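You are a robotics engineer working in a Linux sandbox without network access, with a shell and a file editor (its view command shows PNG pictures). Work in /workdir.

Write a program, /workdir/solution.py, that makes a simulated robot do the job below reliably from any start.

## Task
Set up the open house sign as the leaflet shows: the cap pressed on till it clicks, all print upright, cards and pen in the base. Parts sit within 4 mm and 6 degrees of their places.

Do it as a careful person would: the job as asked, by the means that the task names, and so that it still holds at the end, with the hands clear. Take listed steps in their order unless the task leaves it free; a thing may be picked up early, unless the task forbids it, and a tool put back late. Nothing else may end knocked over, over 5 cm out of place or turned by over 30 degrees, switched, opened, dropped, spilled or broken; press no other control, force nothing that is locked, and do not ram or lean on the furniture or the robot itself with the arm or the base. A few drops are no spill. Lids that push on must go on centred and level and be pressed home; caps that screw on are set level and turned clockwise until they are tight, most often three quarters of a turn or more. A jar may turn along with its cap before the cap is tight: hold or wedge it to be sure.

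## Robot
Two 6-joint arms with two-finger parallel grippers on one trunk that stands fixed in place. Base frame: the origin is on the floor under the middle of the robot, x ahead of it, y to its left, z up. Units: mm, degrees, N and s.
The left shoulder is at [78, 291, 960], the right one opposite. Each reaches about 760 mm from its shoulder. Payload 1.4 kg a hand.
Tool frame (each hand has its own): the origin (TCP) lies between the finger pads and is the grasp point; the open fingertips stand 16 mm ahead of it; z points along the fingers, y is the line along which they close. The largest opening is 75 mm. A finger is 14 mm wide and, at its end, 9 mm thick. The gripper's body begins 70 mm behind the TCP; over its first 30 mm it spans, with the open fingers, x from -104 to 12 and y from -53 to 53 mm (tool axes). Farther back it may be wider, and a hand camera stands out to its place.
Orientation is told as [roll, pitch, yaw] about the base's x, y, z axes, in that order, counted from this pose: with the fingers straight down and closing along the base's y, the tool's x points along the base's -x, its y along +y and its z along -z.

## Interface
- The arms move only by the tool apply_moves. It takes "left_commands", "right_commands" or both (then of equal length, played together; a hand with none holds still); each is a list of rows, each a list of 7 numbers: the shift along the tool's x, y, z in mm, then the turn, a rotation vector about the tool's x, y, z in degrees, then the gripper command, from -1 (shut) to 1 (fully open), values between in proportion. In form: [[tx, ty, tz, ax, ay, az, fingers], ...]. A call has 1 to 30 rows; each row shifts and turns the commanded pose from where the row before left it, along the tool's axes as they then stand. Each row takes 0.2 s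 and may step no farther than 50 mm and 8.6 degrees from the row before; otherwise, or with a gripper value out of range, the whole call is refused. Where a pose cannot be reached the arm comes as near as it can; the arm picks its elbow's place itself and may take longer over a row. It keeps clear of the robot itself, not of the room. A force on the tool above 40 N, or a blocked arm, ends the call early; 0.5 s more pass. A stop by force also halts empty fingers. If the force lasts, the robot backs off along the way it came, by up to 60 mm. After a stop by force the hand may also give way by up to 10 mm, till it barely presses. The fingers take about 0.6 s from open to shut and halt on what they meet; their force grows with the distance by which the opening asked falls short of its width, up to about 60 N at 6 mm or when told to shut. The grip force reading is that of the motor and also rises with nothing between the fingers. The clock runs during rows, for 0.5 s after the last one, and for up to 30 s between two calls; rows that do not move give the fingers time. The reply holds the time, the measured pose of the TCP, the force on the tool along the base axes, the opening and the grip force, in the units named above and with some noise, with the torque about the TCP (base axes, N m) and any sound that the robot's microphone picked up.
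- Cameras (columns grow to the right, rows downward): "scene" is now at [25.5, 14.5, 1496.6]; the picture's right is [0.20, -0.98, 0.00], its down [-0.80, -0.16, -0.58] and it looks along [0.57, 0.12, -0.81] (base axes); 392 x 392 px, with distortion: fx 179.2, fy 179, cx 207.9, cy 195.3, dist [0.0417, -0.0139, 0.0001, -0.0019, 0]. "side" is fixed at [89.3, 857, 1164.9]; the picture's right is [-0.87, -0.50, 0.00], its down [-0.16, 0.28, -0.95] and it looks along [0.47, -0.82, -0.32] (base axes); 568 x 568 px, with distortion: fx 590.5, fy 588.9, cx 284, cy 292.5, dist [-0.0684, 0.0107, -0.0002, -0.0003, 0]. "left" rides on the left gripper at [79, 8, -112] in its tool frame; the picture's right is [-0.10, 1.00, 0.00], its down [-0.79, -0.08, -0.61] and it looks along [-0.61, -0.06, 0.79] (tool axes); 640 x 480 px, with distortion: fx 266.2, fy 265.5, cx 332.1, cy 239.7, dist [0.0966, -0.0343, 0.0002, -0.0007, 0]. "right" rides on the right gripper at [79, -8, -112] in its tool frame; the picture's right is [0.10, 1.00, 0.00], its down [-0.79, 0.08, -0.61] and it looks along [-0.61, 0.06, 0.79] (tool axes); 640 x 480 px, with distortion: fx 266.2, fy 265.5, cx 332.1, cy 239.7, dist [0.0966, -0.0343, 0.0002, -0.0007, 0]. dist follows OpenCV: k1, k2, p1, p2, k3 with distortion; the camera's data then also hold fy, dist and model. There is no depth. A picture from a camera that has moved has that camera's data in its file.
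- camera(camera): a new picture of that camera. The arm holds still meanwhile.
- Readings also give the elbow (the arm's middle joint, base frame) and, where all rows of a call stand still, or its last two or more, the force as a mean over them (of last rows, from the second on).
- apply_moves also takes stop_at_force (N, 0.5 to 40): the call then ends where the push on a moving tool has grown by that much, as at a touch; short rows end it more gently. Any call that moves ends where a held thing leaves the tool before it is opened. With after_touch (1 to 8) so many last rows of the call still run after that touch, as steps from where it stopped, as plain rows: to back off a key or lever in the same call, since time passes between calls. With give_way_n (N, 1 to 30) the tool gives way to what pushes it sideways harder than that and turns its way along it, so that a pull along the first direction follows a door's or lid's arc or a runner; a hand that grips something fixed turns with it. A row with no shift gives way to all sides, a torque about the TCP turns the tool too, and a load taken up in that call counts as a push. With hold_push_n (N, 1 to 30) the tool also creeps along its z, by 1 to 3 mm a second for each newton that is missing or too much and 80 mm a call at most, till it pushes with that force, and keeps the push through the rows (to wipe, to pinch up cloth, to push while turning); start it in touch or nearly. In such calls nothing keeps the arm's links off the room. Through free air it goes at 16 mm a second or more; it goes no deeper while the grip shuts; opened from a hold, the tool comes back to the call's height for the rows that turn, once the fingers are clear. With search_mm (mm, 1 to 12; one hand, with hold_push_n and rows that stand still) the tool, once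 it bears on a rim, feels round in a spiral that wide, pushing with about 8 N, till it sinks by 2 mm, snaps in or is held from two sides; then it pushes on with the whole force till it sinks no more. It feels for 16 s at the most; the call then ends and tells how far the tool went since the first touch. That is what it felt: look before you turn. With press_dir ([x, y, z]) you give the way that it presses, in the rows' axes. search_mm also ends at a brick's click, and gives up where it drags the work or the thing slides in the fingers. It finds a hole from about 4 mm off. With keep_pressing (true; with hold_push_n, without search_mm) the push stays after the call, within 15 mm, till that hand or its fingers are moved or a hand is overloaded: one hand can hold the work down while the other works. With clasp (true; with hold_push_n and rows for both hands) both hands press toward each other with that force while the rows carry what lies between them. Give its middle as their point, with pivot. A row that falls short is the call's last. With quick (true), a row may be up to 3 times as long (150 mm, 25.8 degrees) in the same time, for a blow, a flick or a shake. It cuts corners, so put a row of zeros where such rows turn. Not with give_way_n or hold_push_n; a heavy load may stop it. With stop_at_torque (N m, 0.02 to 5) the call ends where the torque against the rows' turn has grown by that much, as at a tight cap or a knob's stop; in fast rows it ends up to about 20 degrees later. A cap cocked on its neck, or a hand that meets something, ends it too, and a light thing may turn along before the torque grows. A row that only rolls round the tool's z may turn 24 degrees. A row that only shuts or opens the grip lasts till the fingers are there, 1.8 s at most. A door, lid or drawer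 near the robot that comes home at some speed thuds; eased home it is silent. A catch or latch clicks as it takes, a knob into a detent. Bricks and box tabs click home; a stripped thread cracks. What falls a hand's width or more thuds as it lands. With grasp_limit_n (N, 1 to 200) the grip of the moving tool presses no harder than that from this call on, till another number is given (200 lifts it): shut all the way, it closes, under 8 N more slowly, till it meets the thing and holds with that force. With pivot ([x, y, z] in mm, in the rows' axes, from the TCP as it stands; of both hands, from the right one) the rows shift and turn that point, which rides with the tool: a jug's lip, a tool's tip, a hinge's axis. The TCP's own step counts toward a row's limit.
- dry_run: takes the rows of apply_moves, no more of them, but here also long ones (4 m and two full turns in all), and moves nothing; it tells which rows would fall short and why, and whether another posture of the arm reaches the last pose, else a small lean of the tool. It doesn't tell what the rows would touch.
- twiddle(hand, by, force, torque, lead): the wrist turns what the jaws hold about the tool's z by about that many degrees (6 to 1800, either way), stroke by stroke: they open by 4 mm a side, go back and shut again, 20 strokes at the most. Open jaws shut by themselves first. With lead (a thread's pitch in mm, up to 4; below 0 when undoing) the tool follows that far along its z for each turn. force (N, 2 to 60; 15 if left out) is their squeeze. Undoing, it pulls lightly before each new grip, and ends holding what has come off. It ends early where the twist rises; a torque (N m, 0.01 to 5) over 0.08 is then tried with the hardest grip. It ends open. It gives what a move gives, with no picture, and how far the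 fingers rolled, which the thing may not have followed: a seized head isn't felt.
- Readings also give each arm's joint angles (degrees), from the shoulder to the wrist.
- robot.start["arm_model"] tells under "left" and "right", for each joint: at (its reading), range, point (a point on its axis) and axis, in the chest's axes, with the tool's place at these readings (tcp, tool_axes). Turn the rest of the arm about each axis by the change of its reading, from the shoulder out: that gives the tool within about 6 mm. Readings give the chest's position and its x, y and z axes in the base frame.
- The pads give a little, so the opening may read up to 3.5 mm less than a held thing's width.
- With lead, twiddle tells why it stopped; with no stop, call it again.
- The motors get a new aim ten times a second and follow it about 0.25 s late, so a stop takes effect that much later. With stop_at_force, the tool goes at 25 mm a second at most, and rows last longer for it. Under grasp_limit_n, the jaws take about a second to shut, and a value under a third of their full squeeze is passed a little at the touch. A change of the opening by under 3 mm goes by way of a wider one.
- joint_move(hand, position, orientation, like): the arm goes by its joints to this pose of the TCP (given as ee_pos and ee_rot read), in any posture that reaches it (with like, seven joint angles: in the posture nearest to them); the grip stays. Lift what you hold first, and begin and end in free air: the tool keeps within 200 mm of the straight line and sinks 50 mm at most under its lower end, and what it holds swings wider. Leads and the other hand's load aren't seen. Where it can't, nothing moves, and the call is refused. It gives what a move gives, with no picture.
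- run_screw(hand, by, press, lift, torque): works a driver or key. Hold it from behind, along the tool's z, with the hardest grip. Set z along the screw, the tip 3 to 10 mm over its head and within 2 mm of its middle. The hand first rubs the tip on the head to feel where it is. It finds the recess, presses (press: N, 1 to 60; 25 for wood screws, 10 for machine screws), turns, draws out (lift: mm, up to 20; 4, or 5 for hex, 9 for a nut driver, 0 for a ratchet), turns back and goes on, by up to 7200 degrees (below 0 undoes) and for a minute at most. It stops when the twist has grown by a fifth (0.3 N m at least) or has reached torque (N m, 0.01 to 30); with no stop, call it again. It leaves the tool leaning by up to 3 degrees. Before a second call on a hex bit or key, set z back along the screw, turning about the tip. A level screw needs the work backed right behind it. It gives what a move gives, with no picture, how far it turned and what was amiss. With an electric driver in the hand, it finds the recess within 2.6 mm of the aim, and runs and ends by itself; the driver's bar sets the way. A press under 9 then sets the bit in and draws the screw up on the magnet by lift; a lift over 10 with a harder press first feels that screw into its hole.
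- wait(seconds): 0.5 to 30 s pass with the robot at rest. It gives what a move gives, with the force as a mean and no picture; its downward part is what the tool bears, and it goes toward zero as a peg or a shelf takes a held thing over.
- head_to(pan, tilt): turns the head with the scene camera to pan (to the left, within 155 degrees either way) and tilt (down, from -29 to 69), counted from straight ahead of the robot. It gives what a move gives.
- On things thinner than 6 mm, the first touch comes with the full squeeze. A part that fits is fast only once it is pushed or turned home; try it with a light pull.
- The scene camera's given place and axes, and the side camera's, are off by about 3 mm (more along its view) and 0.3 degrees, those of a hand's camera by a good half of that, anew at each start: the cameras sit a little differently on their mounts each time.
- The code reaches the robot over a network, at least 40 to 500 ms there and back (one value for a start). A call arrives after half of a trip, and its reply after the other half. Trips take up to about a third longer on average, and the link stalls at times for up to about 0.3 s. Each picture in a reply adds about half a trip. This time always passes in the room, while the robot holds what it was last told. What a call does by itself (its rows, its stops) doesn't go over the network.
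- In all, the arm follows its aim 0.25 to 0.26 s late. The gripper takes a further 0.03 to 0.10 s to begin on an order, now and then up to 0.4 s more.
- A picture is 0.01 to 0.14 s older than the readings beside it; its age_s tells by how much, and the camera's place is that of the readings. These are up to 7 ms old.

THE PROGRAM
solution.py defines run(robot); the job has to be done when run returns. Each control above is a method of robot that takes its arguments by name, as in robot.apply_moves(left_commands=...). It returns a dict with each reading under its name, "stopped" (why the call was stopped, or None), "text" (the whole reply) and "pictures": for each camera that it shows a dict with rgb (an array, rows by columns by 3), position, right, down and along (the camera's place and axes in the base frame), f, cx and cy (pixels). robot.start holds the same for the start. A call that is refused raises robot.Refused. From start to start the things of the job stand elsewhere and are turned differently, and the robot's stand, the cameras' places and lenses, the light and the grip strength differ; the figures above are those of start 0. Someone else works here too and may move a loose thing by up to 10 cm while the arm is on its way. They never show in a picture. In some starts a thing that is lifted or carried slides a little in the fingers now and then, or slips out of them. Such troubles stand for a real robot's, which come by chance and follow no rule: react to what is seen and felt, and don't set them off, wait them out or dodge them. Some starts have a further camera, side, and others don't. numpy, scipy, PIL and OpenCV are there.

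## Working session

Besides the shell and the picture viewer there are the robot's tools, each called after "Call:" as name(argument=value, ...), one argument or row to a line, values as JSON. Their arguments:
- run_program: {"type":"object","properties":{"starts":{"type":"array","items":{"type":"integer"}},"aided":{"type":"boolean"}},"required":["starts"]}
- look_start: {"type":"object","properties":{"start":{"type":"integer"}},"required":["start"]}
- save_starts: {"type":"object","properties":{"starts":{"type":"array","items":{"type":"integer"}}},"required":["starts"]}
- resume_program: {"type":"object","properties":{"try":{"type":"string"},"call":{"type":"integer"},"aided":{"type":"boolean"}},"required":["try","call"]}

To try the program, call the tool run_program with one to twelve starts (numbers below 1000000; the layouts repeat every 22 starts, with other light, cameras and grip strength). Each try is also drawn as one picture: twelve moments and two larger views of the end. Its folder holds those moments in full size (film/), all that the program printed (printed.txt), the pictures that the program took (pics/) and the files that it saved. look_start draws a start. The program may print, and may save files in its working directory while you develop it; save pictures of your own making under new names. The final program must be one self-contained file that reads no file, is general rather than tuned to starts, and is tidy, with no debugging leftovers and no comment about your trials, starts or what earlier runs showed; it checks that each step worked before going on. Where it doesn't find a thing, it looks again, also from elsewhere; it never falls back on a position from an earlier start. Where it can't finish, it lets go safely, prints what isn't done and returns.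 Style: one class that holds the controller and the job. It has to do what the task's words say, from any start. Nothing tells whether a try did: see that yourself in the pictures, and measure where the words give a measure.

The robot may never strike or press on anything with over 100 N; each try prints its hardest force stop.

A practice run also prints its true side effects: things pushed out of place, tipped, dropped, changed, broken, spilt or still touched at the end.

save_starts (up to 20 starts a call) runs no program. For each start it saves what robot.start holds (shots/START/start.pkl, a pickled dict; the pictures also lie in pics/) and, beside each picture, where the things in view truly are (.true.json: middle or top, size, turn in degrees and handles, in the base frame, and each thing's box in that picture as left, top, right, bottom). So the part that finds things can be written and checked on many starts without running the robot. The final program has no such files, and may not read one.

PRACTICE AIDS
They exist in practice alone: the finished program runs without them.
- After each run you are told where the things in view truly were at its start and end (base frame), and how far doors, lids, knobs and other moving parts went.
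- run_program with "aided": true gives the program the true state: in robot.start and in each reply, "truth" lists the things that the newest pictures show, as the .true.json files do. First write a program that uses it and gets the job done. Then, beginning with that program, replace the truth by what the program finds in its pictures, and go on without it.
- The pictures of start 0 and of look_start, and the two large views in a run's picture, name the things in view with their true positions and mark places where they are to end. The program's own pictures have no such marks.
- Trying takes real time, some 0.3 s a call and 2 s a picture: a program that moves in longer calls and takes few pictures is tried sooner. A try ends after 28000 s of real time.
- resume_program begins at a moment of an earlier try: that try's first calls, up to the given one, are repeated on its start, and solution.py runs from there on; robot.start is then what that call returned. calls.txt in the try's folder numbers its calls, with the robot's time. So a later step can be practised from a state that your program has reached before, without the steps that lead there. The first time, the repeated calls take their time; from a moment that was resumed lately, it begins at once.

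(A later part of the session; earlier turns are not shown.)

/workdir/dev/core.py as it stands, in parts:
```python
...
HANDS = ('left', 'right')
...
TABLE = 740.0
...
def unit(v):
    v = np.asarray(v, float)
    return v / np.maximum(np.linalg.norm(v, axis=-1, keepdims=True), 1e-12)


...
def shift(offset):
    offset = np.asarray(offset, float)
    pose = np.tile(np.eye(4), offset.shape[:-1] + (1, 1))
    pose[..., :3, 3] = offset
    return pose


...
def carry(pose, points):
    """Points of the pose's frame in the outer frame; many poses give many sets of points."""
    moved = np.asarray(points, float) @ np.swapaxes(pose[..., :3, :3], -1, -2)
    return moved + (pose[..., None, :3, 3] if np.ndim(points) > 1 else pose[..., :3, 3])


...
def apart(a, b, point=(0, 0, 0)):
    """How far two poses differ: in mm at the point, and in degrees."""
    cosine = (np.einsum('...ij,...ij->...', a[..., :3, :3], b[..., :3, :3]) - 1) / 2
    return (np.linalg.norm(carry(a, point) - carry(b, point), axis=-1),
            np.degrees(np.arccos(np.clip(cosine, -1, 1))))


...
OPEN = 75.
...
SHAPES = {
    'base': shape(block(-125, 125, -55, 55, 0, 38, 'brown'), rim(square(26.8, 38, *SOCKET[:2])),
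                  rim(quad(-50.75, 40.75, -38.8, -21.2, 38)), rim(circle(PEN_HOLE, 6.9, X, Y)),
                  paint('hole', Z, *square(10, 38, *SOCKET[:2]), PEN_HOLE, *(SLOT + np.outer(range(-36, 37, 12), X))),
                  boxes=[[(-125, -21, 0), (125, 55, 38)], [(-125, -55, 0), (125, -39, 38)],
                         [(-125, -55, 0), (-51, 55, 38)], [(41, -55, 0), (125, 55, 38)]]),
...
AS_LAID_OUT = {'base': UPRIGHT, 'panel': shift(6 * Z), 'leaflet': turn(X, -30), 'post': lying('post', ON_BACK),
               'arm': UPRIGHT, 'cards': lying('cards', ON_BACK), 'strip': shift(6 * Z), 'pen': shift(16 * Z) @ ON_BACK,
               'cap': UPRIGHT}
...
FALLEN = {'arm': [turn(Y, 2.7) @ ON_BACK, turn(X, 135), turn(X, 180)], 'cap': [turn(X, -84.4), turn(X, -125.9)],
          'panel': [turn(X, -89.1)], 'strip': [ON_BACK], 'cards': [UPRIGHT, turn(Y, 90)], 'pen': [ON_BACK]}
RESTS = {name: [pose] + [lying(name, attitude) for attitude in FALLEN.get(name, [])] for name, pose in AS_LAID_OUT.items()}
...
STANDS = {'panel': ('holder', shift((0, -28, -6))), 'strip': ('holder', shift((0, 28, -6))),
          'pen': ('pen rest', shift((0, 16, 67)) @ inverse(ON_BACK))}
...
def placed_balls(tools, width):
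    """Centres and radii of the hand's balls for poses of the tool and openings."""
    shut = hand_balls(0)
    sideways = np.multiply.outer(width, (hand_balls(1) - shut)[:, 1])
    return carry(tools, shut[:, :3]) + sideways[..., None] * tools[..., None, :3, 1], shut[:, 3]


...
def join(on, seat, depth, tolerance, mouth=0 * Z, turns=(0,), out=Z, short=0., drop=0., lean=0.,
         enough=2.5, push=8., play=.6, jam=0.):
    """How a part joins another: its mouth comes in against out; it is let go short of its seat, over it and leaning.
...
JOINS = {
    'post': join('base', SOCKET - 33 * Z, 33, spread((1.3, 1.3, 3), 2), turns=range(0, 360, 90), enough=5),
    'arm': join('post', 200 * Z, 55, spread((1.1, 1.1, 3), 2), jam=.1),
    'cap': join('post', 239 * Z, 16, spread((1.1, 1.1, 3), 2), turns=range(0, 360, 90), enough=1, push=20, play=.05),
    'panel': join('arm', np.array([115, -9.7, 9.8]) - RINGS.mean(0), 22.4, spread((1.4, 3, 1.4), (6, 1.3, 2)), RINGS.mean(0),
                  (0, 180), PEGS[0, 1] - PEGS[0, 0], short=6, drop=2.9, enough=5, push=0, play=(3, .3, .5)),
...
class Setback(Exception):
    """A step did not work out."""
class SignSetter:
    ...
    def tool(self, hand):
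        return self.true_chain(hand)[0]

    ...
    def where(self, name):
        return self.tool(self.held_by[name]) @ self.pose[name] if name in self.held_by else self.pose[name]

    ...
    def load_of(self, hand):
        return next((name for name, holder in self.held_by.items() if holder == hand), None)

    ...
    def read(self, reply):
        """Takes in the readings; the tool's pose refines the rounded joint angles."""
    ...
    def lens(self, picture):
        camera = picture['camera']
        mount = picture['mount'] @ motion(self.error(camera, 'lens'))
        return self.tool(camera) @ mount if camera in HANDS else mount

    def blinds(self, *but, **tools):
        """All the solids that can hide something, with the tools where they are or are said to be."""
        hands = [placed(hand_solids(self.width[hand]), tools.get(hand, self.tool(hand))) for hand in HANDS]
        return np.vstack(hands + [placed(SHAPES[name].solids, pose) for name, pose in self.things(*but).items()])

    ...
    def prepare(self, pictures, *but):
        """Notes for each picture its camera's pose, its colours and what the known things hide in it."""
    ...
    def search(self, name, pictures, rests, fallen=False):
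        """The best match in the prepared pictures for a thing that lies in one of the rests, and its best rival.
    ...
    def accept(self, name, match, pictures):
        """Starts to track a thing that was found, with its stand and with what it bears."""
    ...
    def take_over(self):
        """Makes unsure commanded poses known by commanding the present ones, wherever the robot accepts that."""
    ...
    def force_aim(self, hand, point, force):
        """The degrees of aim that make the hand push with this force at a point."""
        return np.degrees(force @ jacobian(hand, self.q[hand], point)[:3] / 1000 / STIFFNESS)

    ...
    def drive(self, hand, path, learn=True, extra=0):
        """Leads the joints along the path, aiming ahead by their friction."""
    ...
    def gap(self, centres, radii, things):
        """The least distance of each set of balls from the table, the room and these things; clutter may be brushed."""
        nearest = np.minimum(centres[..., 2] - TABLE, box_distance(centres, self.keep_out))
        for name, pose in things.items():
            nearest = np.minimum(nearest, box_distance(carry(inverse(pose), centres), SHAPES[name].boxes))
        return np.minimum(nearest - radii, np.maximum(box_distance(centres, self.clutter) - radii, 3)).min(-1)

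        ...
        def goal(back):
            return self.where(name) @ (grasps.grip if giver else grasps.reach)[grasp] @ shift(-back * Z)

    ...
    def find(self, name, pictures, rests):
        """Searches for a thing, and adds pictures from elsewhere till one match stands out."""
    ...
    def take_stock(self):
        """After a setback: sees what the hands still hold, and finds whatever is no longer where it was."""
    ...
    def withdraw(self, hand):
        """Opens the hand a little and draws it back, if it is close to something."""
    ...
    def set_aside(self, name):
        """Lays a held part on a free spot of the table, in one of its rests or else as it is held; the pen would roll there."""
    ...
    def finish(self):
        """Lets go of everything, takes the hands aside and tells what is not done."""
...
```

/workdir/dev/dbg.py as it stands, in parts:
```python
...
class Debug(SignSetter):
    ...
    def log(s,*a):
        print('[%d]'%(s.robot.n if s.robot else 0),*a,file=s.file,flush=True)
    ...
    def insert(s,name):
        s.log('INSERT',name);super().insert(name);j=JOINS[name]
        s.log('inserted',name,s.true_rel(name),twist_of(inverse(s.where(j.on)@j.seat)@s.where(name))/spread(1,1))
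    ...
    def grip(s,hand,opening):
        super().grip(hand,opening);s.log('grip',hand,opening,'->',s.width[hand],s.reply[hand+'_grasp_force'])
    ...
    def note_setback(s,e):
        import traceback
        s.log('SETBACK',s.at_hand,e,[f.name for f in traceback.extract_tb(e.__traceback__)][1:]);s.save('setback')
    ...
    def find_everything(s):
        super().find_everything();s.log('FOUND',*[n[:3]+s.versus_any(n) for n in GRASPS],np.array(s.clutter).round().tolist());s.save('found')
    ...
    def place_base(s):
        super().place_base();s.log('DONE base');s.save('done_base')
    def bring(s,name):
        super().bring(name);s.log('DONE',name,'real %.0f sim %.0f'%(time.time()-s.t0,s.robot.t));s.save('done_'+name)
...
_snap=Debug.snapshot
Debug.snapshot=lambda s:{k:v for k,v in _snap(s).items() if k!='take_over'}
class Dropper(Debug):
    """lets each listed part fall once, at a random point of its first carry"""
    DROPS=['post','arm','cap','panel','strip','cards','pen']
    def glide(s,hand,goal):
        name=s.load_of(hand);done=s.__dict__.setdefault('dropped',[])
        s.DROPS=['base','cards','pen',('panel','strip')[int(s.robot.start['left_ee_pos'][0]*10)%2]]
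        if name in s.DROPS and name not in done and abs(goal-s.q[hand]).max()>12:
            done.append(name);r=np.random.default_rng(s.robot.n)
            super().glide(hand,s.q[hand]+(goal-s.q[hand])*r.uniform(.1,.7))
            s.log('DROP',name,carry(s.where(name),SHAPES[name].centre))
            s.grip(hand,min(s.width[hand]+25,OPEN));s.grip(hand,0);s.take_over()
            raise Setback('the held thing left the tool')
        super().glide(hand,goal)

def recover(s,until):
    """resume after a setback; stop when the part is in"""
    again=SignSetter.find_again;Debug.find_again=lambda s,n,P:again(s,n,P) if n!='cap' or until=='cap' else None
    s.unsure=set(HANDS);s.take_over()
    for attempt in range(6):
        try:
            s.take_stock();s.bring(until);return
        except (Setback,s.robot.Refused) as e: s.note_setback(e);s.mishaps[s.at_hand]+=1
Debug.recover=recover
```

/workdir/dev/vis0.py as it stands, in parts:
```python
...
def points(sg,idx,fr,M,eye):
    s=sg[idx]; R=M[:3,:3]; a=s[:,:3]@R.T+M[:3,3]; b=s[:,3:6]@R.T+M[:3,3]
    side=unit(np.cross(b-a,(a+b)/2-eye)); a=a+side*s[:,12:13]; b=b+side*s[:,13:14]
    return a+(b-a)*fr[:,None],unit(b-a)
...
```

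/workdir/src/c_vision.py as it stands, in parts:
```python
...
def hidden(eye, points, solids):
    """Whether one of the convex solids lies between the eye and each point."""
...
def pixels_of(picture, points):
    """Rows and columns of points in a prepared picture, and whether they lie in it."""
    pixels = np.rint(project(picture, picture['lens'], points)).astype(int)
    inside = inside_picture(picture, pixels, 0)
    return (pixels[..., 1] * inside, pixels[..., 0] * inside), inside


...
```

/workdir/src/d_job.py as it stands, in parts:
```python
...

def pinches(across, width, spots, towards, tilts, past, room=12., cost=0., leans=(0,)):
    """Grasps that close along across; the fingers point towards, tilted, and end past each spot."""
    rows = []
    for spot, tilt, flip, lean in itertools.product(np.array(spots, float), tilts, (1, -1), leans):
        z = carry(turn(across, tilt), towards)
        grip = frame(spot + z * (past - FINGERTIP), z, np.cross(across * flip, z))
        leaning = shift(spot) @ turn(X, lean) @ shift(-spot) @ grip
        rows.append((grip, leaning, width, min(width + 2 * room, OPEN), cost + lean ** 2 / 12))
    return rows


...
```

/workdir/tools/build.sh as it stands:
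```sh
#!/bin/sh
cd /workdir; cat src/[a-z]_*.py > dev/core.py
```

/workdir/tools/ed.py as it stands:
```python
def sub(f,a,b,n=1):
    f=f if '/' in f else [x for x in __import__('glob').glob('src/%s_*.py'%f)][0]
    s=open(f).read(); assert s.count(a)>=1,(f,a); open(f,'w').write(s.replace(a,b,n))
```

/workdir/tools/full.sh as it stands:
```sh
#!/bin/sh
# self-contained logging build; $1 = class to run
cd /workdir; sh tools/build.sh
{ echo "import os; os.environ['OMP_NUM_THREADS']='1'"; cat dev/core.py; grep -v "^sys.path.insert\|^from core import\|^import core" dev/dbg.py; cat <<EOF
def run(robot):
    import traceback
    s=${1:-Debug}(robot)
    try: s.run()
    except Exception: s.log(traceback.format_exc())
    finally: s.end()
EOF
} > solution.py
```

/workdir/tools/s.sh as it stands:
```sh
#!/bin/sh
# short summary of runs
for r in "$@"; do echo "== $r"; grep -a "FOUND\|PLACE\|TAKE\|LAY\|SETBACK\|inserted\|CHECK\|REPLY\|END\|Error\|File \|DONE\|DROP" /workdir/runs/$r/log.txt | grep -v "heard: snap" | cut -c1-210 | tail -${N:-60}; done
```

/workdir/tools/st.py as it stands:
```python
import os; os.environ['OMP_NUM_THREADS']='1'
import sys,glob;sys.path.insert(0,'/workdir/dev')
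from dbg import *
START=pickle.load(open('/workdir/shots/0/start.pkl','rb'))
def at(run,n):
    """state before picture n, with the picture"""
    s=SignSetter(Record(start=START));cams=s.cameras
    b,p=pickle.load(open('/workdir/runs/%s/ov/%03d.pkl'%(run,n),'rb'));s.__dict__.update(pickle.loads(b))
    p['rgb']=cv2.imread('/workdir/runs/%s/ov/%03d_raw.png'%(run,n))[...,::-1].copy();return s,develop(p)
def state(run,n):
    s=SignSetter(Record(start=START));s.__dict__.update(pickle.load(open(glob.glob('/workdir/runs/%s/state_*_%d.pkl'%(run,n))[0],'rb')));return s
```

```bash
cd /workdir; cat > /tmp/e.py <<'E'
import sys;sys.path.insert(0,'tools')
from ed import sub
sub('c','''    """The colour maps' values where the points show, and whether they show apart from all that is known."""
    at, inside = pixels_of(picture, points)
    return picture['maps'][(hues, *at)], inside & ~picture['known'][at]
''','''    """The colour maps' values where the points show, and whether they show apart from, or above, all that is known."""
    at, inside = pixels_of(picture, points)
    return picture['maps'][(hues, *at)], inside & ~np.where(points[..., 2] > BASE_TOP, picture['tall'][at], picture['known'][at])
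''')
sub('a','''TABLE = 740.0
''','''TABLE = 740.
BASE_TOP = TABLE + 38
''')
sub('e','''            floor = lens[:3, 3] + lines * ((TABLE - 8 - lens[2, 3]) / np.minimum(lines[:, 2:], -.05))
            picture['solids'] = self.blinds(*but)
            for key, solids in (('hands', self.blinds(*self.pose)), ('known', picture['solids'])):
                known = hidden(lens[:3, 3], floor, solids)
''','''            floor, top = [lens[:3, 3] + lines * ((height - lens[2, 3]) / np.minimum(lines[:, 2:], -.05))
                          for height in (TABLE - 8, BASE_TOP + 3)]
            picture['solids'] = self.blinds(*but)
            for key, ends, solids in (('hands', floor, self.blinds(*self.pose)), ('tall', top, picture['solids']),
                                      ('known', floor, picture['solids'])):
                known = hidden(lens[:3, 3], ends, solids)
''')
sub('d','''SET_DOWN = (''','''ON_BASE = {name: [shift((BASE_TOP - TABLE) * Z) @ rest for rest in RESTS[name][name in STANDS:]] for name in ('cap', *FALLEN)}
SET_DOWN = (''')
sub('d',"for name in ('cap', *FALLEN)}","for name in FALLEN}")
sub('h','self.find(name, pictures, RESTS[name])','self.find(name, pictures, RESTS[name] + ON_BASE.get(name, []))')
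sub('g','''        if self.gap(*placed_balls(goal(0), self.opening[hand]), {}) < 3:     # the fingertips feel for the table
''','''        ground = {} if giver or name == 'base' else {'base': self.pose['base']}
        if self.gap(*placed_balls(goal(0), self.opening[hand]), ground) < 3:     # the fingertips feel for what it lies on
''')
sub('g','''        self.drive(hand, path, learn=False, extra=self.force_aim(hand, self.tool(hand)[:3, 3], -5 * Z))
''','''        start, end = (way[[0, -1]] @ grip)[:, :3, 3]
        self.drive(hand, path, learn=False, extra=self.force_aim(hand, start, 3 * unit(end - start) - 5 * Z))
''')
sub('f','np.linalg.norm(moves[:, -1], axis=1) / 15','abs(np.linalg.norm(moves[:, -1], axis=1) - 50) / 15')
E
python3 /tmp/e.py; python3 - <<'E'
s=open('/workdir/dev/dbg.py').read()
i=s.index('class Dropper');j=s.index('def recover')
s=s[:i]+'''class Dropper(Debug):
    """lets each listed part fall once: at its first lift, on its first carry or over its place"""
    DROPS=['cap','panel','strip','cards','pen'];PHASES=['lift','carry','insert']
    def due(s,name,phase):
        done=s.__dict__.setdefault('dropped',[]);k=int(s.robot.start['left_ee_pos'][0]*10)
        return name in s.DROPS and name not in done and s.PHASES[(k+s.DROPS.index(name))%len(s.PHASES)]==phase
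    def drop(s,name,phase):
        hand=s.held_by[name];s.dropped.append(name);s.mishaps[name]=0
        s.log('DROP',name,phase,carry(s.where(name),SHAPES[name].centre))
        s.grip(hand,min(s.width[hand]+25,OPEN));s.grip(hand,0);s.take_over()
        raise Setback('the held thing left the tool')
    def take(s,name,hand,grasp):
        super().take(name,hand,grasp)
        if s.due(name,'lift'): s.drop(name,'lift')
    def compare(s,name,*cameras):
        super().compare(name,*cameras)
        if s.due(name,'insert'): s.drop(name,'insert')
    def glide(s,hand,goal):
        name=s.load_of(hand)
        if s.due(name,'carry') and abs(goal-s.q[hand]).max()>12:
            r=np.random.default_rng(s.robot.n)
            super().glide(hand,s.q[hand]+(goal-s.q[hand])*r.uniform(.2,.9));s.drop(name,'carry')
        super().glide(hand,goal)
    def run(s):
        s.take_over();skipped=[];stock=False
        again=s.find_again;s.find_again=lambda n,P:None if n in skipped else again(n,P)
        for attempt in range(40):
            try:
                if stock and s.area is not None: s.take_stock()
                if s.area is None: s.find_everything()
                if s.sign==['base'] and s.held_by.keys()<={'base'}: s.at_hand='base';s.place_base()
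                for name in JOINS:
                    if name not in s.sign and name not in skipped: s.at_hand=name;s.bring(name)
                break
            except (Setback,s.robot.Refused) as e:
                s.note_setback(e);s.mishaps[s.at_hand]+=1;stock=True
                stuck=any(w in str(e) for w in ('no way','not to be found'));s.stuck=s.__dict__.get('stuck',0)+1 if stuck else 0
                if (s.mishaps[s.at_hand]>7 or s.stuck>1) and s.at_hand in s.DROPS:
                    s.log('GIVE UP',s.at_hand);skipped.append(s.at_hand);s.stuck=0
                    if s.at_hand in s.held_by:
                        with contextlib.suppress(Setback,s.robot.Refused): s.set_aside(s.at_hand)
                        s.held_by.pop(s.at_hand,None) and s.pose.pop(s.at_hand)
                    stock=False
                    for h in HANDS:
                        with contextlib.suppress(Setback,s.robot.Refused): s.withdraw(h)
        s.finish()
Debug.snapshot=lambda s:{k:v for k,v in _snap(s).items() if k not in('take_over','find_again')}
'''+s[j:]
open('/workdir/dev/dbg.py','w').write(s)
E
sed -i 's/DONE\\|DROP/DONE\\|DROP\\|DRAG\\|GIVE/' tools/s.sh; sh tools/build.sh; cat > tools/regr_find.py <<'E'
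import sys;sys.path.insert(0,'/workdir/tools')
from st import *
# the first search again, on stored pictures
for run in sys.argv[1:]:
    f=glob.glob('/workdir/runs/%s/state_found_*.pkl'%run)[0];N=int(f[:-4].split('_')[-1]);s=state(run,N);old=dict(s.pose)
    ns=sorted(int(os.path.basename(x)[:3]) for x in glob.glob('/workdir/runs/%s/ov/*.pkl'%run));P=[at(run,n)[1] for n in ns if n<=N]
    s.pose={'base':old['base']};out=[]
    for name in list(AS_LAID_OUT)[1:]:
        s.prepare(P,name,*STANDS.get(name,())[:1]);m,r=s.search(name,P,RESTS.get(name,[AS_LAID_OUT[name]])[:1]);s.accept(name,m,P)
        out.append('%s %.2f/%.2f %d'%(name[:3],m.score,r.score,apart(s.pose[name],old[name],SHAPES[name].centre)[0]))
    print(run,' | '.join(out),flush=True)
E
(python3 tools/regr_find.py 036_start320 036_start323 036_start324 & python3 tools/regr_find.py 036_start326 036_start327 036_start329; wait); grep -a -h "^\[2[0-9]\] find" runs/036_start320/log.txt | cut -c1-70
```

```text
[21] find base 0.50(526,50,-87) 0.19(525,51,92) 0.05(229,-15,-89) 0.04
[21] find base 0.52(527,44,-88) 0.15(526,44,91) 0.06(449,112,1) 0.05(4
[21] find base 0.45(533,42,-88) 0.23(533,42,91) 0.07(460,110,2) 0.05(4
[21] find base 0.38(532,46,-87) 0.22(533,40,93) 0.06(588,-29,165) 0.04
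[21] find base 0.21(547,17,-94) 0.16(547,11,86) 0.12(550,77,-93) 0.06(
[21] find base 0.38(544,48,-92) 0.16(544,48,87) 0.05(547,110,87) 0.05(
[21] find base 0.41(524,46,-92) 0.22(233,14,-93) 0.16(522,45,87) 0.05(
[21] find base 0.56(526,40,-92) 0.17(521,38,86) 0.05(516,-48,-93) 0.02
[23] find panel 0.43(649,-234,-111) 0.10(680,-237,-77) 0.09(672,-182,-
[23] find leaflet 0.64(820,-68,-94) 0.07(817,764,-95) 0.03(897,-170,-6
[23] find post 0.50(515,227,-87) 0.29(460,225,92) 0.22(753,-104,175) 0
[23] find arm 0.45(579,341,-8) 0.16(417,375,171) 0.12(579,350,171) 0.0
[23] find cards 0.72(404,-170,-113) 0.66(404,-170,66) 0.29(402,-175,-1
[23] find strip 0.33(597,-213,-110) 0.07(588,522,2) 0.04(612,-177,-117
[23] find pen 0.39(457,-289,-109) 0.20(469,-293,70) 0.00(599,-294,-118
[23] find cap 0.58(364,373,159) 0.56(364,373,69) 0.56(364,373,-20) 0.5Traceback (most recent call last):
  File "/workdir/tools/regr_find.py", line 2, in <module>
    from st import *
  File "/workdir/tools/st.py", line 3, in <module>
    from dbg import *
  File "/workdir/dev/dbg.py", line 3, in <module>
    from core import *
  File "/workdir/dev/core.py", line 664, in <module>
    ON_BASE = {name: [shift((BASE_TOP - TABLE) * Z) @ rest for rest in RESTS[name][name in STANDS:]] for name in FALLEN}
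                                                                                           ^^^^^^
NameError: name 'STANDS' is not defined. Did you mean: 'HANDS'?
Traceback (most recent call last):
  File "/workdir/tools/regr_find.py", line 2, in <module>
    from st import *
  File "/workdir/tools/st.py", line 3, in <module>
    from dbg import *
  File "/workdir/dev/dbg.py", line 3, in <module>
    from core import *
  File "/workdir/dev/core.py", line 664, in <module>
    ON_BASE = {name: [shift((BASE_TOP - TABLE) * Z) @ rest for rest in RESTS[name][name in STANDS:]] for name in FALLEN}
                                                                                           ^^^^^^
NameError: name 'STANDS' is not defined. Did you mean: 'HANDS'?
```

```bash
cd /workdir; python3 - <<'E'
s=open('src/d_job.py').read()
i=s.index('ON_BASE =');j=s.index('SET_DOWN');l=s[i:j];s=s[:i]+s[j:]
k=s.index('\n\n\ndef pinches');s=s[:k]+'\n'+l.rstrip('\n')+s[k:]
open('src/d_job.py','w').write(s)
E
sh tools/build.sh;(python3 tools/regr_find.py 036_start320 036_start323 036_start324 & python3 tools/regr_find.py 036_start326 036_start327 036_start329; wait)
```

```text
036_start320 pan 0.44/0.00 1 | lea 0.63/0.07 0 | pos 0.46/0.29 0 | arm 0.47/0.16 0 | car 0.70/0.00 0 | str 0.35/0.05 0 | pen 0.33/0.20 0 | cap 0.58/0.00 0
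036_start326 pan 0.49/0.00 0 | lea 0.62/0.08 0 | pos 0.39/0.14 0 | arm 0.54/0.20 0 | car 0.59/0.19 0 | str 0.29/0.00 4 | pen 0.41/0.17 0 | cap 0.56/0.00 0
036_start327 pan 0.51/0.00 0 | lea 0.64/0.06 1 | pos 0.49/0.20 0 | arm 0.47/0.06 0 | car 0.74/0.00 1 | str 0.38/0.08 1 | pen 0.48/0.22 1 | cap 0.60/0.00 0
036_start323 pan 0.49/0.00 0 | lea 0.59/0.04 0 | pos 0.44/0.25 0 | arm 0.43/0.10 0 | car 0.58/0.11 0 | str 0.42/0.03 0 | pen 0.50/0.25 0 | cap 0.43/0.00 0
036_start329 pan 0.53/0.02 0 | lea 0.58/0.04 0 | pos 0.58/0.37 0 | arm 0.42/0.06 0 | car 0.64/0.09 0 | str 0.42/0.00 0 | pen 0.51/0.21 0 | cap 0.61/0.00 0
036_start324 pan 0.46/0.08 0 | lea 0.65/0.04 0 | pos 0.46/0.20 0 | arm 0.46/0.04 0 | car 0.57/0.04 0 | str 0.34/0.08 0 | pen 0.36/0.14 0 | cap 0.65/0.00 0
```

```bash
cd /workdir; cp runs/036_start320/solution.py /tmp/sol_036.py; sh tools/full.sh Dropper; python3 -c "import ast;ast.parse(open('solution.py').read())"
```

```text
(no output)
```

Call:
run_program(
  starts=[330,332,335,337,339,343],
  aided=true,
)

```text
start 330: the program ran to its end; ended at 2900 s after 872 calls; force stops 0; side effects: none; picture: runs/037_start330/film.png
truly, at the start (base frame, mm): sign base middle [569.0, 104.0, 759.0], turned -88.0 degrees; sign post middle [543.0, 281.0, 753.0], turned -87.0 degrees; sign arm middle [535.0, 366.0, 763.0], turned 10.0 degrees; sign panel middle [583.0, -197.0, 815.0], turned -70.0 degrees; open house strip middle [531.0, -216.0, 767.0], turned -70.0 degrees; business card pack middle [340.0, -44.0, 748.0], turned -75.0 degrees; pen middle [382.0, -146.0, 756.0], turned -81.0 degrees; post cap middle [438.0, 131.0, 758.0], turned 102.0 degrees; pen rest middle [382.0, -146.0, 747.0], turned -81.0 degrees; slotted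 holder middle [557.0, -206.0, 749.0], turned -70.0 degrees
truly, at the end (base frame, mm): sign base middle [562.0, 113.0, 759.0], turned -57.0 degrees; sign post middle [532.0, 198.0, 873.0], turned -147.0 degrees; sign arm middle [573.0, 125.0, 966.0], turned -57.0 degrees; sign panel middle [615.0, 118.0, 780.0], turned -57.0 degrees; open house strip middle [596.0, 100.0, 987.0], turned 123.0 degrees; business card pack middle [534.0, 101.0, 789.0], turned -57.0 degrees; pen middle [594.0, 14.0, 812.0], turned 62.0 degrees; post cap middle [510.0, 338.0, 755.0], turned -45.0 degrees; silk gladiolus middle [474.0, 575.0, 776.0], turned -90.0 degrees; silk gladiolus middle [474.0, 650.0, 776.0], turned -90.0 degrees; stem rest middle [466.0, 650.0, 759.0], turned -90.0 degrees; silk gladiolus middle [474.0, 725.0, 776.0], turned -90.0 degrees
truly, parts that move: chandelier switch turns from -24 (shut) to 24 (open) degrees: 24 at the start, 24 to 24 on the way, 24 at the end
Not in place: cap, panel, pen.

start 332: the simulator could not run this start; take another

start 335: the simulator could not run this start; take another

start 337: the simulator could not run this start; take another

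start 339: the program ran to its end; ended at 2244 s after 710 calls; force stops 0; side effects: sign cap on the floor; picture: runs/037_start339/film.png
truly, at the start (base frame, mm): sign base middle [506.0, 53.0, 759.0], turned 111.0 degrees; sign post middle [598.0, 226.0, 753.0], turned -91.0 degrees; sign arm middle [545.0, 308.0, 763.0], turned 11.0 degrees; sign panel middle [662.0, -213.0, 815.0], turned -90.0 degrees; open house strip middle [606.0, -212.0, 767.0], turned -90.0 degrees; business card pack middle [466.0, -186.0, 748.0], turned -108.0 degrees; pen middle [502.0, -300.0, 756.0], turned -77.0 degrees; post cap middle [444.0, 430.0, 758.0], turned 164.0 degrees; pen rest middle [502.0, -300.0, 747.0], turned -77.0 degrees
truly, at the end (base frame, mm): sign base middle [532.0, 79.0, 759.0], turned -15.0 degrees; sign post middle [452.0, 122.0, 873.0], turned -105.0 degrees; sign arm middle [532.0, 95.0, 966.0], turned -15.0 degrees; sign panel middle [562.0, 84.0, 893.0], turned -15.0 degrees; open house strip middle [562.0, -213.0, 751.0], turned -89.0 degrees; business card pack middle [521.0, 51.0, 789.0], turned -15.0 degrees; pen middle [601.0, 21.0, 827.0], turned 10.0 degrees; post cap middle [-195.0, 466.0, 15.0], turned -16.0 degrees; silk gladiolus middle [574.0, 525.0, 776.0], turned -90.0 degrees; stem rest middle [566.0, 600.0, 759.0], turned -90.0 degrees; silk gladiolus middle [574.0, 600.0, 776.0], turned -90.0 degrees; pen rest middle [501.0, -302.0, 747.0], turned -77.0 degrees; silk gladiolus middle [574.0, 675.0, 776.0], turned -90.0 degrees
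Not in place: cap, strip, pen.

start 343: the simulator could not run this start; take another
```

```bash
cd /workdir; ls -d runs/037*; df -h /workdir | tail -1; du -sh runs; free -g | head -2; for r in runs/037*; do N=80 sh tools/s.sh $(basename $r) | grep -v "CHECK\|FOUND\|REPLY" | sed "s/'work', //; s/'bring', //g" | cut -c1-140; done
```

```text
runs/037_start330
runs/037_start332
runs/037_start335
runs/037_start337
runs/037_start339
runs/037_start343
/dev/vda        252G   23G   59G  29% /
22G	runs
               total        used        free      shared  buff/cache   available
Mem:               3           0           2           0           1           3
== 037_start330
[23] PLACE [564.5 107.4] -87 inf -> [553.1 115.5] -60 55
[23] TAKE base left 1
[33] LAY base [553.1 115.5 740. ] -60
[40] DONE base
[40] TAKE post left 28
[54] TAKE post right 162
[96] inserted post TRUE [ 0.3 -1.4 -0.5] yaw -89 tilt 0 [ 0.8  0.5  0.9 -0.1  0.3  0.1]
[96] DONE post real 506 sim 288
[96] TAKE arm left 6
[145] inserted arm TRUE [ 2.6 -0.5 -2. ] yaw 0 tilt 2 [-0.4 -0.1  0.1  0.   0.5  0. ]
[145] DONE arm real 639 sim 421
[145] TAKE cap left 4
[162] DROP cap carry [444.4 142.5 905.2]
[164] SETBACK cap the held thing left the tool ['insert', 'insert', 'carry_to', 'travel', 'glide', 'drop']
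[183] TAKE cap left 30
[191] SETBACK cap it is not where it was ['take', 'take', 'take', 'confirm']
[214] TAKE cap left 25
[219] SETBACK cap it is not where it was ['take', 'take', 'take', 'confirm']
[258] TAKE cap left 53
[263] SETBACK cap it is not where it was ['take', 'take', 'take', 'confirm']
[283] TAKE cap left 21
[292] SETBACK cap it is not where it was ['take', 'take', 'take', 'confirm']
[307] TAKE cap left 12
[314] SETBACK cap it is not where it was ['take', 'take', 'take', 'confirm']
[336] TAKE cap left 55
[341] SETBACK cap it is not where it was ['take', 'take', 'take', 'confirm']
[377] TAKE cap left 18
[392] SETBACK cap no way to bring it to its place ['first_move']
[392] GIVE UP cap
[392] LAY cap [485.4 367.3 755.9] 51
[399] TAKE panel right 19
[419] DROP panel insert [541.9  75.5 903.9]
[421] SETBACK panel the held thing left the tool ['insert', 'insert', 'compare', 'drop']
[443] SETBACK panel there is no way to drag it ['best_drag']
[463] SETBACK panel there is no way to drag it ['best_drag']
[463] GIVE UP panel
[465] TAKE strip left 8
[480] DROP strip lift [ 527.8 -211.6  810.8]
[482] SETBACK strip the held thing left the tool ['take', 'drop']
[501] DRAG strip right 2 [ 486.1 -229.   742. ] 109 -> [ 428.1 -227.9  742. ] 146
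[510] TAKE strip right 233
[525] TAKE strip left 9
[562] inserted strip TRUE [ 3.6 -0.4 -3. ] yaw 181 tilt 2 [-0.4  0.1 -0.3  1.1  0.6  0.3]
[562] DONE strip real 3735 sim 1940
[562] TAKE cards right 5
[573] DROP cards carry [352.7  16.7 838.8]
[575] SETBACK cards the held thing left the tool ['carry_to', 'travel', 'glide', 'drop']
[598] TAKE cards right 3
[618] TAKE cards left 60
[691] inserted cards TRUE [-0.8 -0.1  0. ] yaw 0 tilt 0 [-0.4  0.4  0.4 -0.2 -0.3 -0.6]
[691] DONE cards real 4084 sim 2331
[691] TAKE pen right 5
[711] DROP pen insert [579.9  15.  863.5]
[713] SETBACK pen the held thing left the tool ['insert', 'insert', 'compare', 'drop']
[763] SETBACK pen the hand does not get there ['insert', 'insert', 'settle', 'settle']
[771] LAY pen [ 312.3 -155.8  756. ] -81
[804] TAKE pen left 10
[820] TAKE pen right 94
[865] inserted pen TRUE [0.5 2.9 0. ] yaw 119 tilt 3 [-1.1 -0.3  0.4 -2.8  0.3  0.1]
[865] DONE pen real 4587 sim 2867
[872] END real 4603 cpu 979 sim 2900
== 037_start332
[25] PLACE [397.8 174.9] -6 51
[25] DONE base
[25] TAKE post left 28
[37] TAKE post right 162
[78] inserted post TRUE [-0.4  0.2 -0.5] yaw -91 tilt 0 [ 0.3 -0.4 -0.4  0.2  0.1 -0.4]
[78] DONE post real 384 sim 227
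[78] TAKE arm left 8
[126] inserted arm TRUE [ 2.6 -0.5 -2. ] yaw 0 tilt 2 [-0.1  0.1 -0.2  0.4  0.5  0. ]
[126] DONE arm real 492 sim 335
[126] TAKE cap left 21
[139] DROP cap lift [386.9 296.7 801.8]
[141] SETBACK cap the held thing left the tool ['take', 'drop']
[163] TAKE cap left 17
[168] SETBACK cap it is not where it was ['take', 'take', 'take', 'confirm']
[190] TAKE cap left 43
[245] inserted cap TRUE [ 2.7 -0.5  0. ] yaw -91 tilt 1 [ 0.   0.1 -0.3  0.1 -1.2 -0.1]
[245] DONE cap real 827 sim 670
[245] TAKE panel right 19
[258] DROP panel carry [502.3  13.5 979.4]
[260] SETBACK panel the held thing left the tool ['insert', 'insert', 'carry_to', 'travel', 'glide', 'drop']
[319] SETBACK panel there is no way to drag it ['best_drag']
== 037_start335
[25] PLACE [569.9 185.8] -149 inf -> [567.4 175.6] -94 inf -> [541.2 189.3] -14 55
[25] TAKE base left 7
[34] LAY base [567.4 175.6 740. ] -94
[45] TAKE base left 2
[56] LAY base [541.2 189.3 740. ] -14
[67] DONE base
[67] TAKE post left 25
[85] TAKE post right 162
[128] inserted post TRUE [ 0.1  0.5 -0.5] yaw -90 tilt 0 [-0.2  0.4  0.8  0.5  0.3  0.6]
[128] DONE post real 589 sim 356
[128] TAKE arm left 10
[179] inserted arm TRUE [ 2.1  0.2 -2. ] yaw 0 tilt 2 [ 2.1  1.9 -0.5 -0.4  0.8 -0.4]
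[179] DONE arm real 747 sim 488
[179] TAKE cap left 6
[197] DROP cap insert [ 466.5  234.2 1040. ]
[199] SETBACK cap the held thing left the tool ['insert', 'insert', 'compare', 'drop']
[254] SETBACK cap no way to bring it to its place ['first_move']
[307] SETBACK cap no way to bring it to its place ['first_move']
[307] GIVE UP cap
[309] TAKE panel right 9
== 037_start337
[23] PLACE [411.  218.8] 54 inf -> [415.4 163.7] -68 48
[23] TAKE base left 2
[34] LAY base [415.4 163.7 740. ] -68
[42] DONE base
[42] TAKE post left 9
[83] inserted post TRUE [ 0.4 -0.9 -0.5] yaw -90 tilt 0 [ 0.3 -0.1  0.7 -0.1 -0.2  0.1]
[83] DONE post real 478 sim 230
[83] TAKE arm left 6
[132] inserted arm TRUE [ 3.1 -0.2 -2. ] yaw 0 tilt 2 [ 0.6 -0.2  0.3  0.2  0.6 -0.5]
[132] DONE arm real 605 sim 353
[132] TAKE cap left 45
[158] DROP cap insert [ 404.3  244.6 1036. ]
[160] SETBACK cap the held thing left the tool ['insert', 'insert', 'compare', 'drop']
[192] TAKE cap left 18
[196] SETBACK cap it is not where it was ['take', 'take', 'take', 'confirm']
[223] SETBACK cap no way to bring it to its place ['first_move']
== 037_start339
[27] PLACE [505.5  50. ] 111 inf -> [460.4  42.8] 94 inf -> [531.5  71.4] -16 66
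[27] TAKE base left 8
[37] LAY base [460.4  42.8 740. ] 94
[44] TAKE base right 0
[54] LAY base [531.5  71.4 740. ] -16
[64] DONE base
[64] TAKE post left 25
[77] TAKE post right 158
[117] inserted post TRUE [ 0.4 -0.5 -0.5] yaw -90 tilt 0 [ 0.6 -0.1  0.6  0.1  0.2  0.5]
[117] DONE post real 603 sim 359
[117] TAKE arm left 8
[165] inserted arm TRUE [ 3.1  0.4 -2. ] yaw 0 tilt 2 [-0.1  0.1  0.8 -0.1  0.6  0. ]
[165] DONE arm real 726 sim 465
[165] TAKE cap left 6
[179] DROP cap carry [506.1 266.5 953.3]
[181] SETBACK cap the held thing left the tool ['insert', 'insert', 'carry_to', 'travel', 'glide', 'drop']
[207] SETBACK cap no way to bring it to its place ['first_move']
[256] SETBACK cap no way to bring it to its place ['first_move']
[256] GIVE UP cap
[258] TAKE panel right 5
[276] DROP panel insert [552.3  40.8 910.6]
[278] SETBACK panel the held thing left the tool ['insert', 'insert', 'compare', 'drop']
[306] TAKE panel right 7
[345] inserted panel TRUE [-0.   2.7 -3.8] yaw 0 tilt 2 [ 0.2  2.6  1.   0.1  0.1 -0. ]
[345] DONE panel real 3053 sim 1080
[345] TAKE strip right 197
[360] DROP strip lift [ 607.3 -214.6  805.1]
[362] SETBACK strip the held thing left the tool ['take', 'drop']
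[395] SETBACK strip no way to bring it to its place ['first_move']
[416] SETBACK strip no way to bring it to its place ['first_move']
[416] GIVE UP strip
[418] TAKE cards right 5
[431] DROP cards carry [ 396.6 -112.3  889.7]
[433] SETBACK cards the held thing left the tool ['carry_to', 'travel', 'glide', 'drop']
[461] TAKE cards right 14
[478] TAKE cards left 24
[527] inserted cards TRUE [1.6 0.1 0. ] yaw 0 tilt 0 [ 1.5  0.3  1.2  0.1 -0.2  0. ]
[527] DONE cards real 3602 sim 1633
[527] TAKE pen right 15
[546] TAKE pen left 96
[572] DROP pen insert [625.5  21.1 865.5]
[574] SETBACK pen the held thing left the tool ['insert', 'insert', 'compare', 'drop']
[649] SETBACK pen no way to bring it to its place ['first_move']
[705] SETBACK pen no way to bring it to its place ['first_move']
[705] GIVE UP pen
[710] END real 4138 cpu 908 sim 2244
== 037_start343
[23] PLACE [493.1 209.1] 33 inf -> [478.4 256.3] -15 58
[23] TAKE base left 1
[35] LAY base [478.4 256.3 740. ] -15
[42] DONE base
[42] TAKE post left 28
[56] TAKE post right 166
[99] inserted post TRUE [ 0.4  0.2 -0.5] yaw -90 tilt 0 [ 0.3 -0.3  0.   0.   0.3  0.5]
[99] DONE post real 504 sim 270
[99] TAKE arm left 8
[145] inserted arm TRUE [ 3.1 -0.6 -2. ] yaw 0 tilt 2 [ 0.1  0.2 -0.2 -0.1  0.5 -0.1]
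[145] DONE arm real 620 sim 377
[145] TAKE cap left 6
[165] DROP cap insert [ 400.3  301.3 1038.2]
[167] SETBACK cap the held thing left the tool ['insert', 'insert', 'compare', 'drop']
[201] TAKE cap left 47
[205] SETBACK cap it is not where it was ['take', 'take', 'take', 'confirm']
[241] SETBACK cap no way to bring it to its place ['first_move']
```

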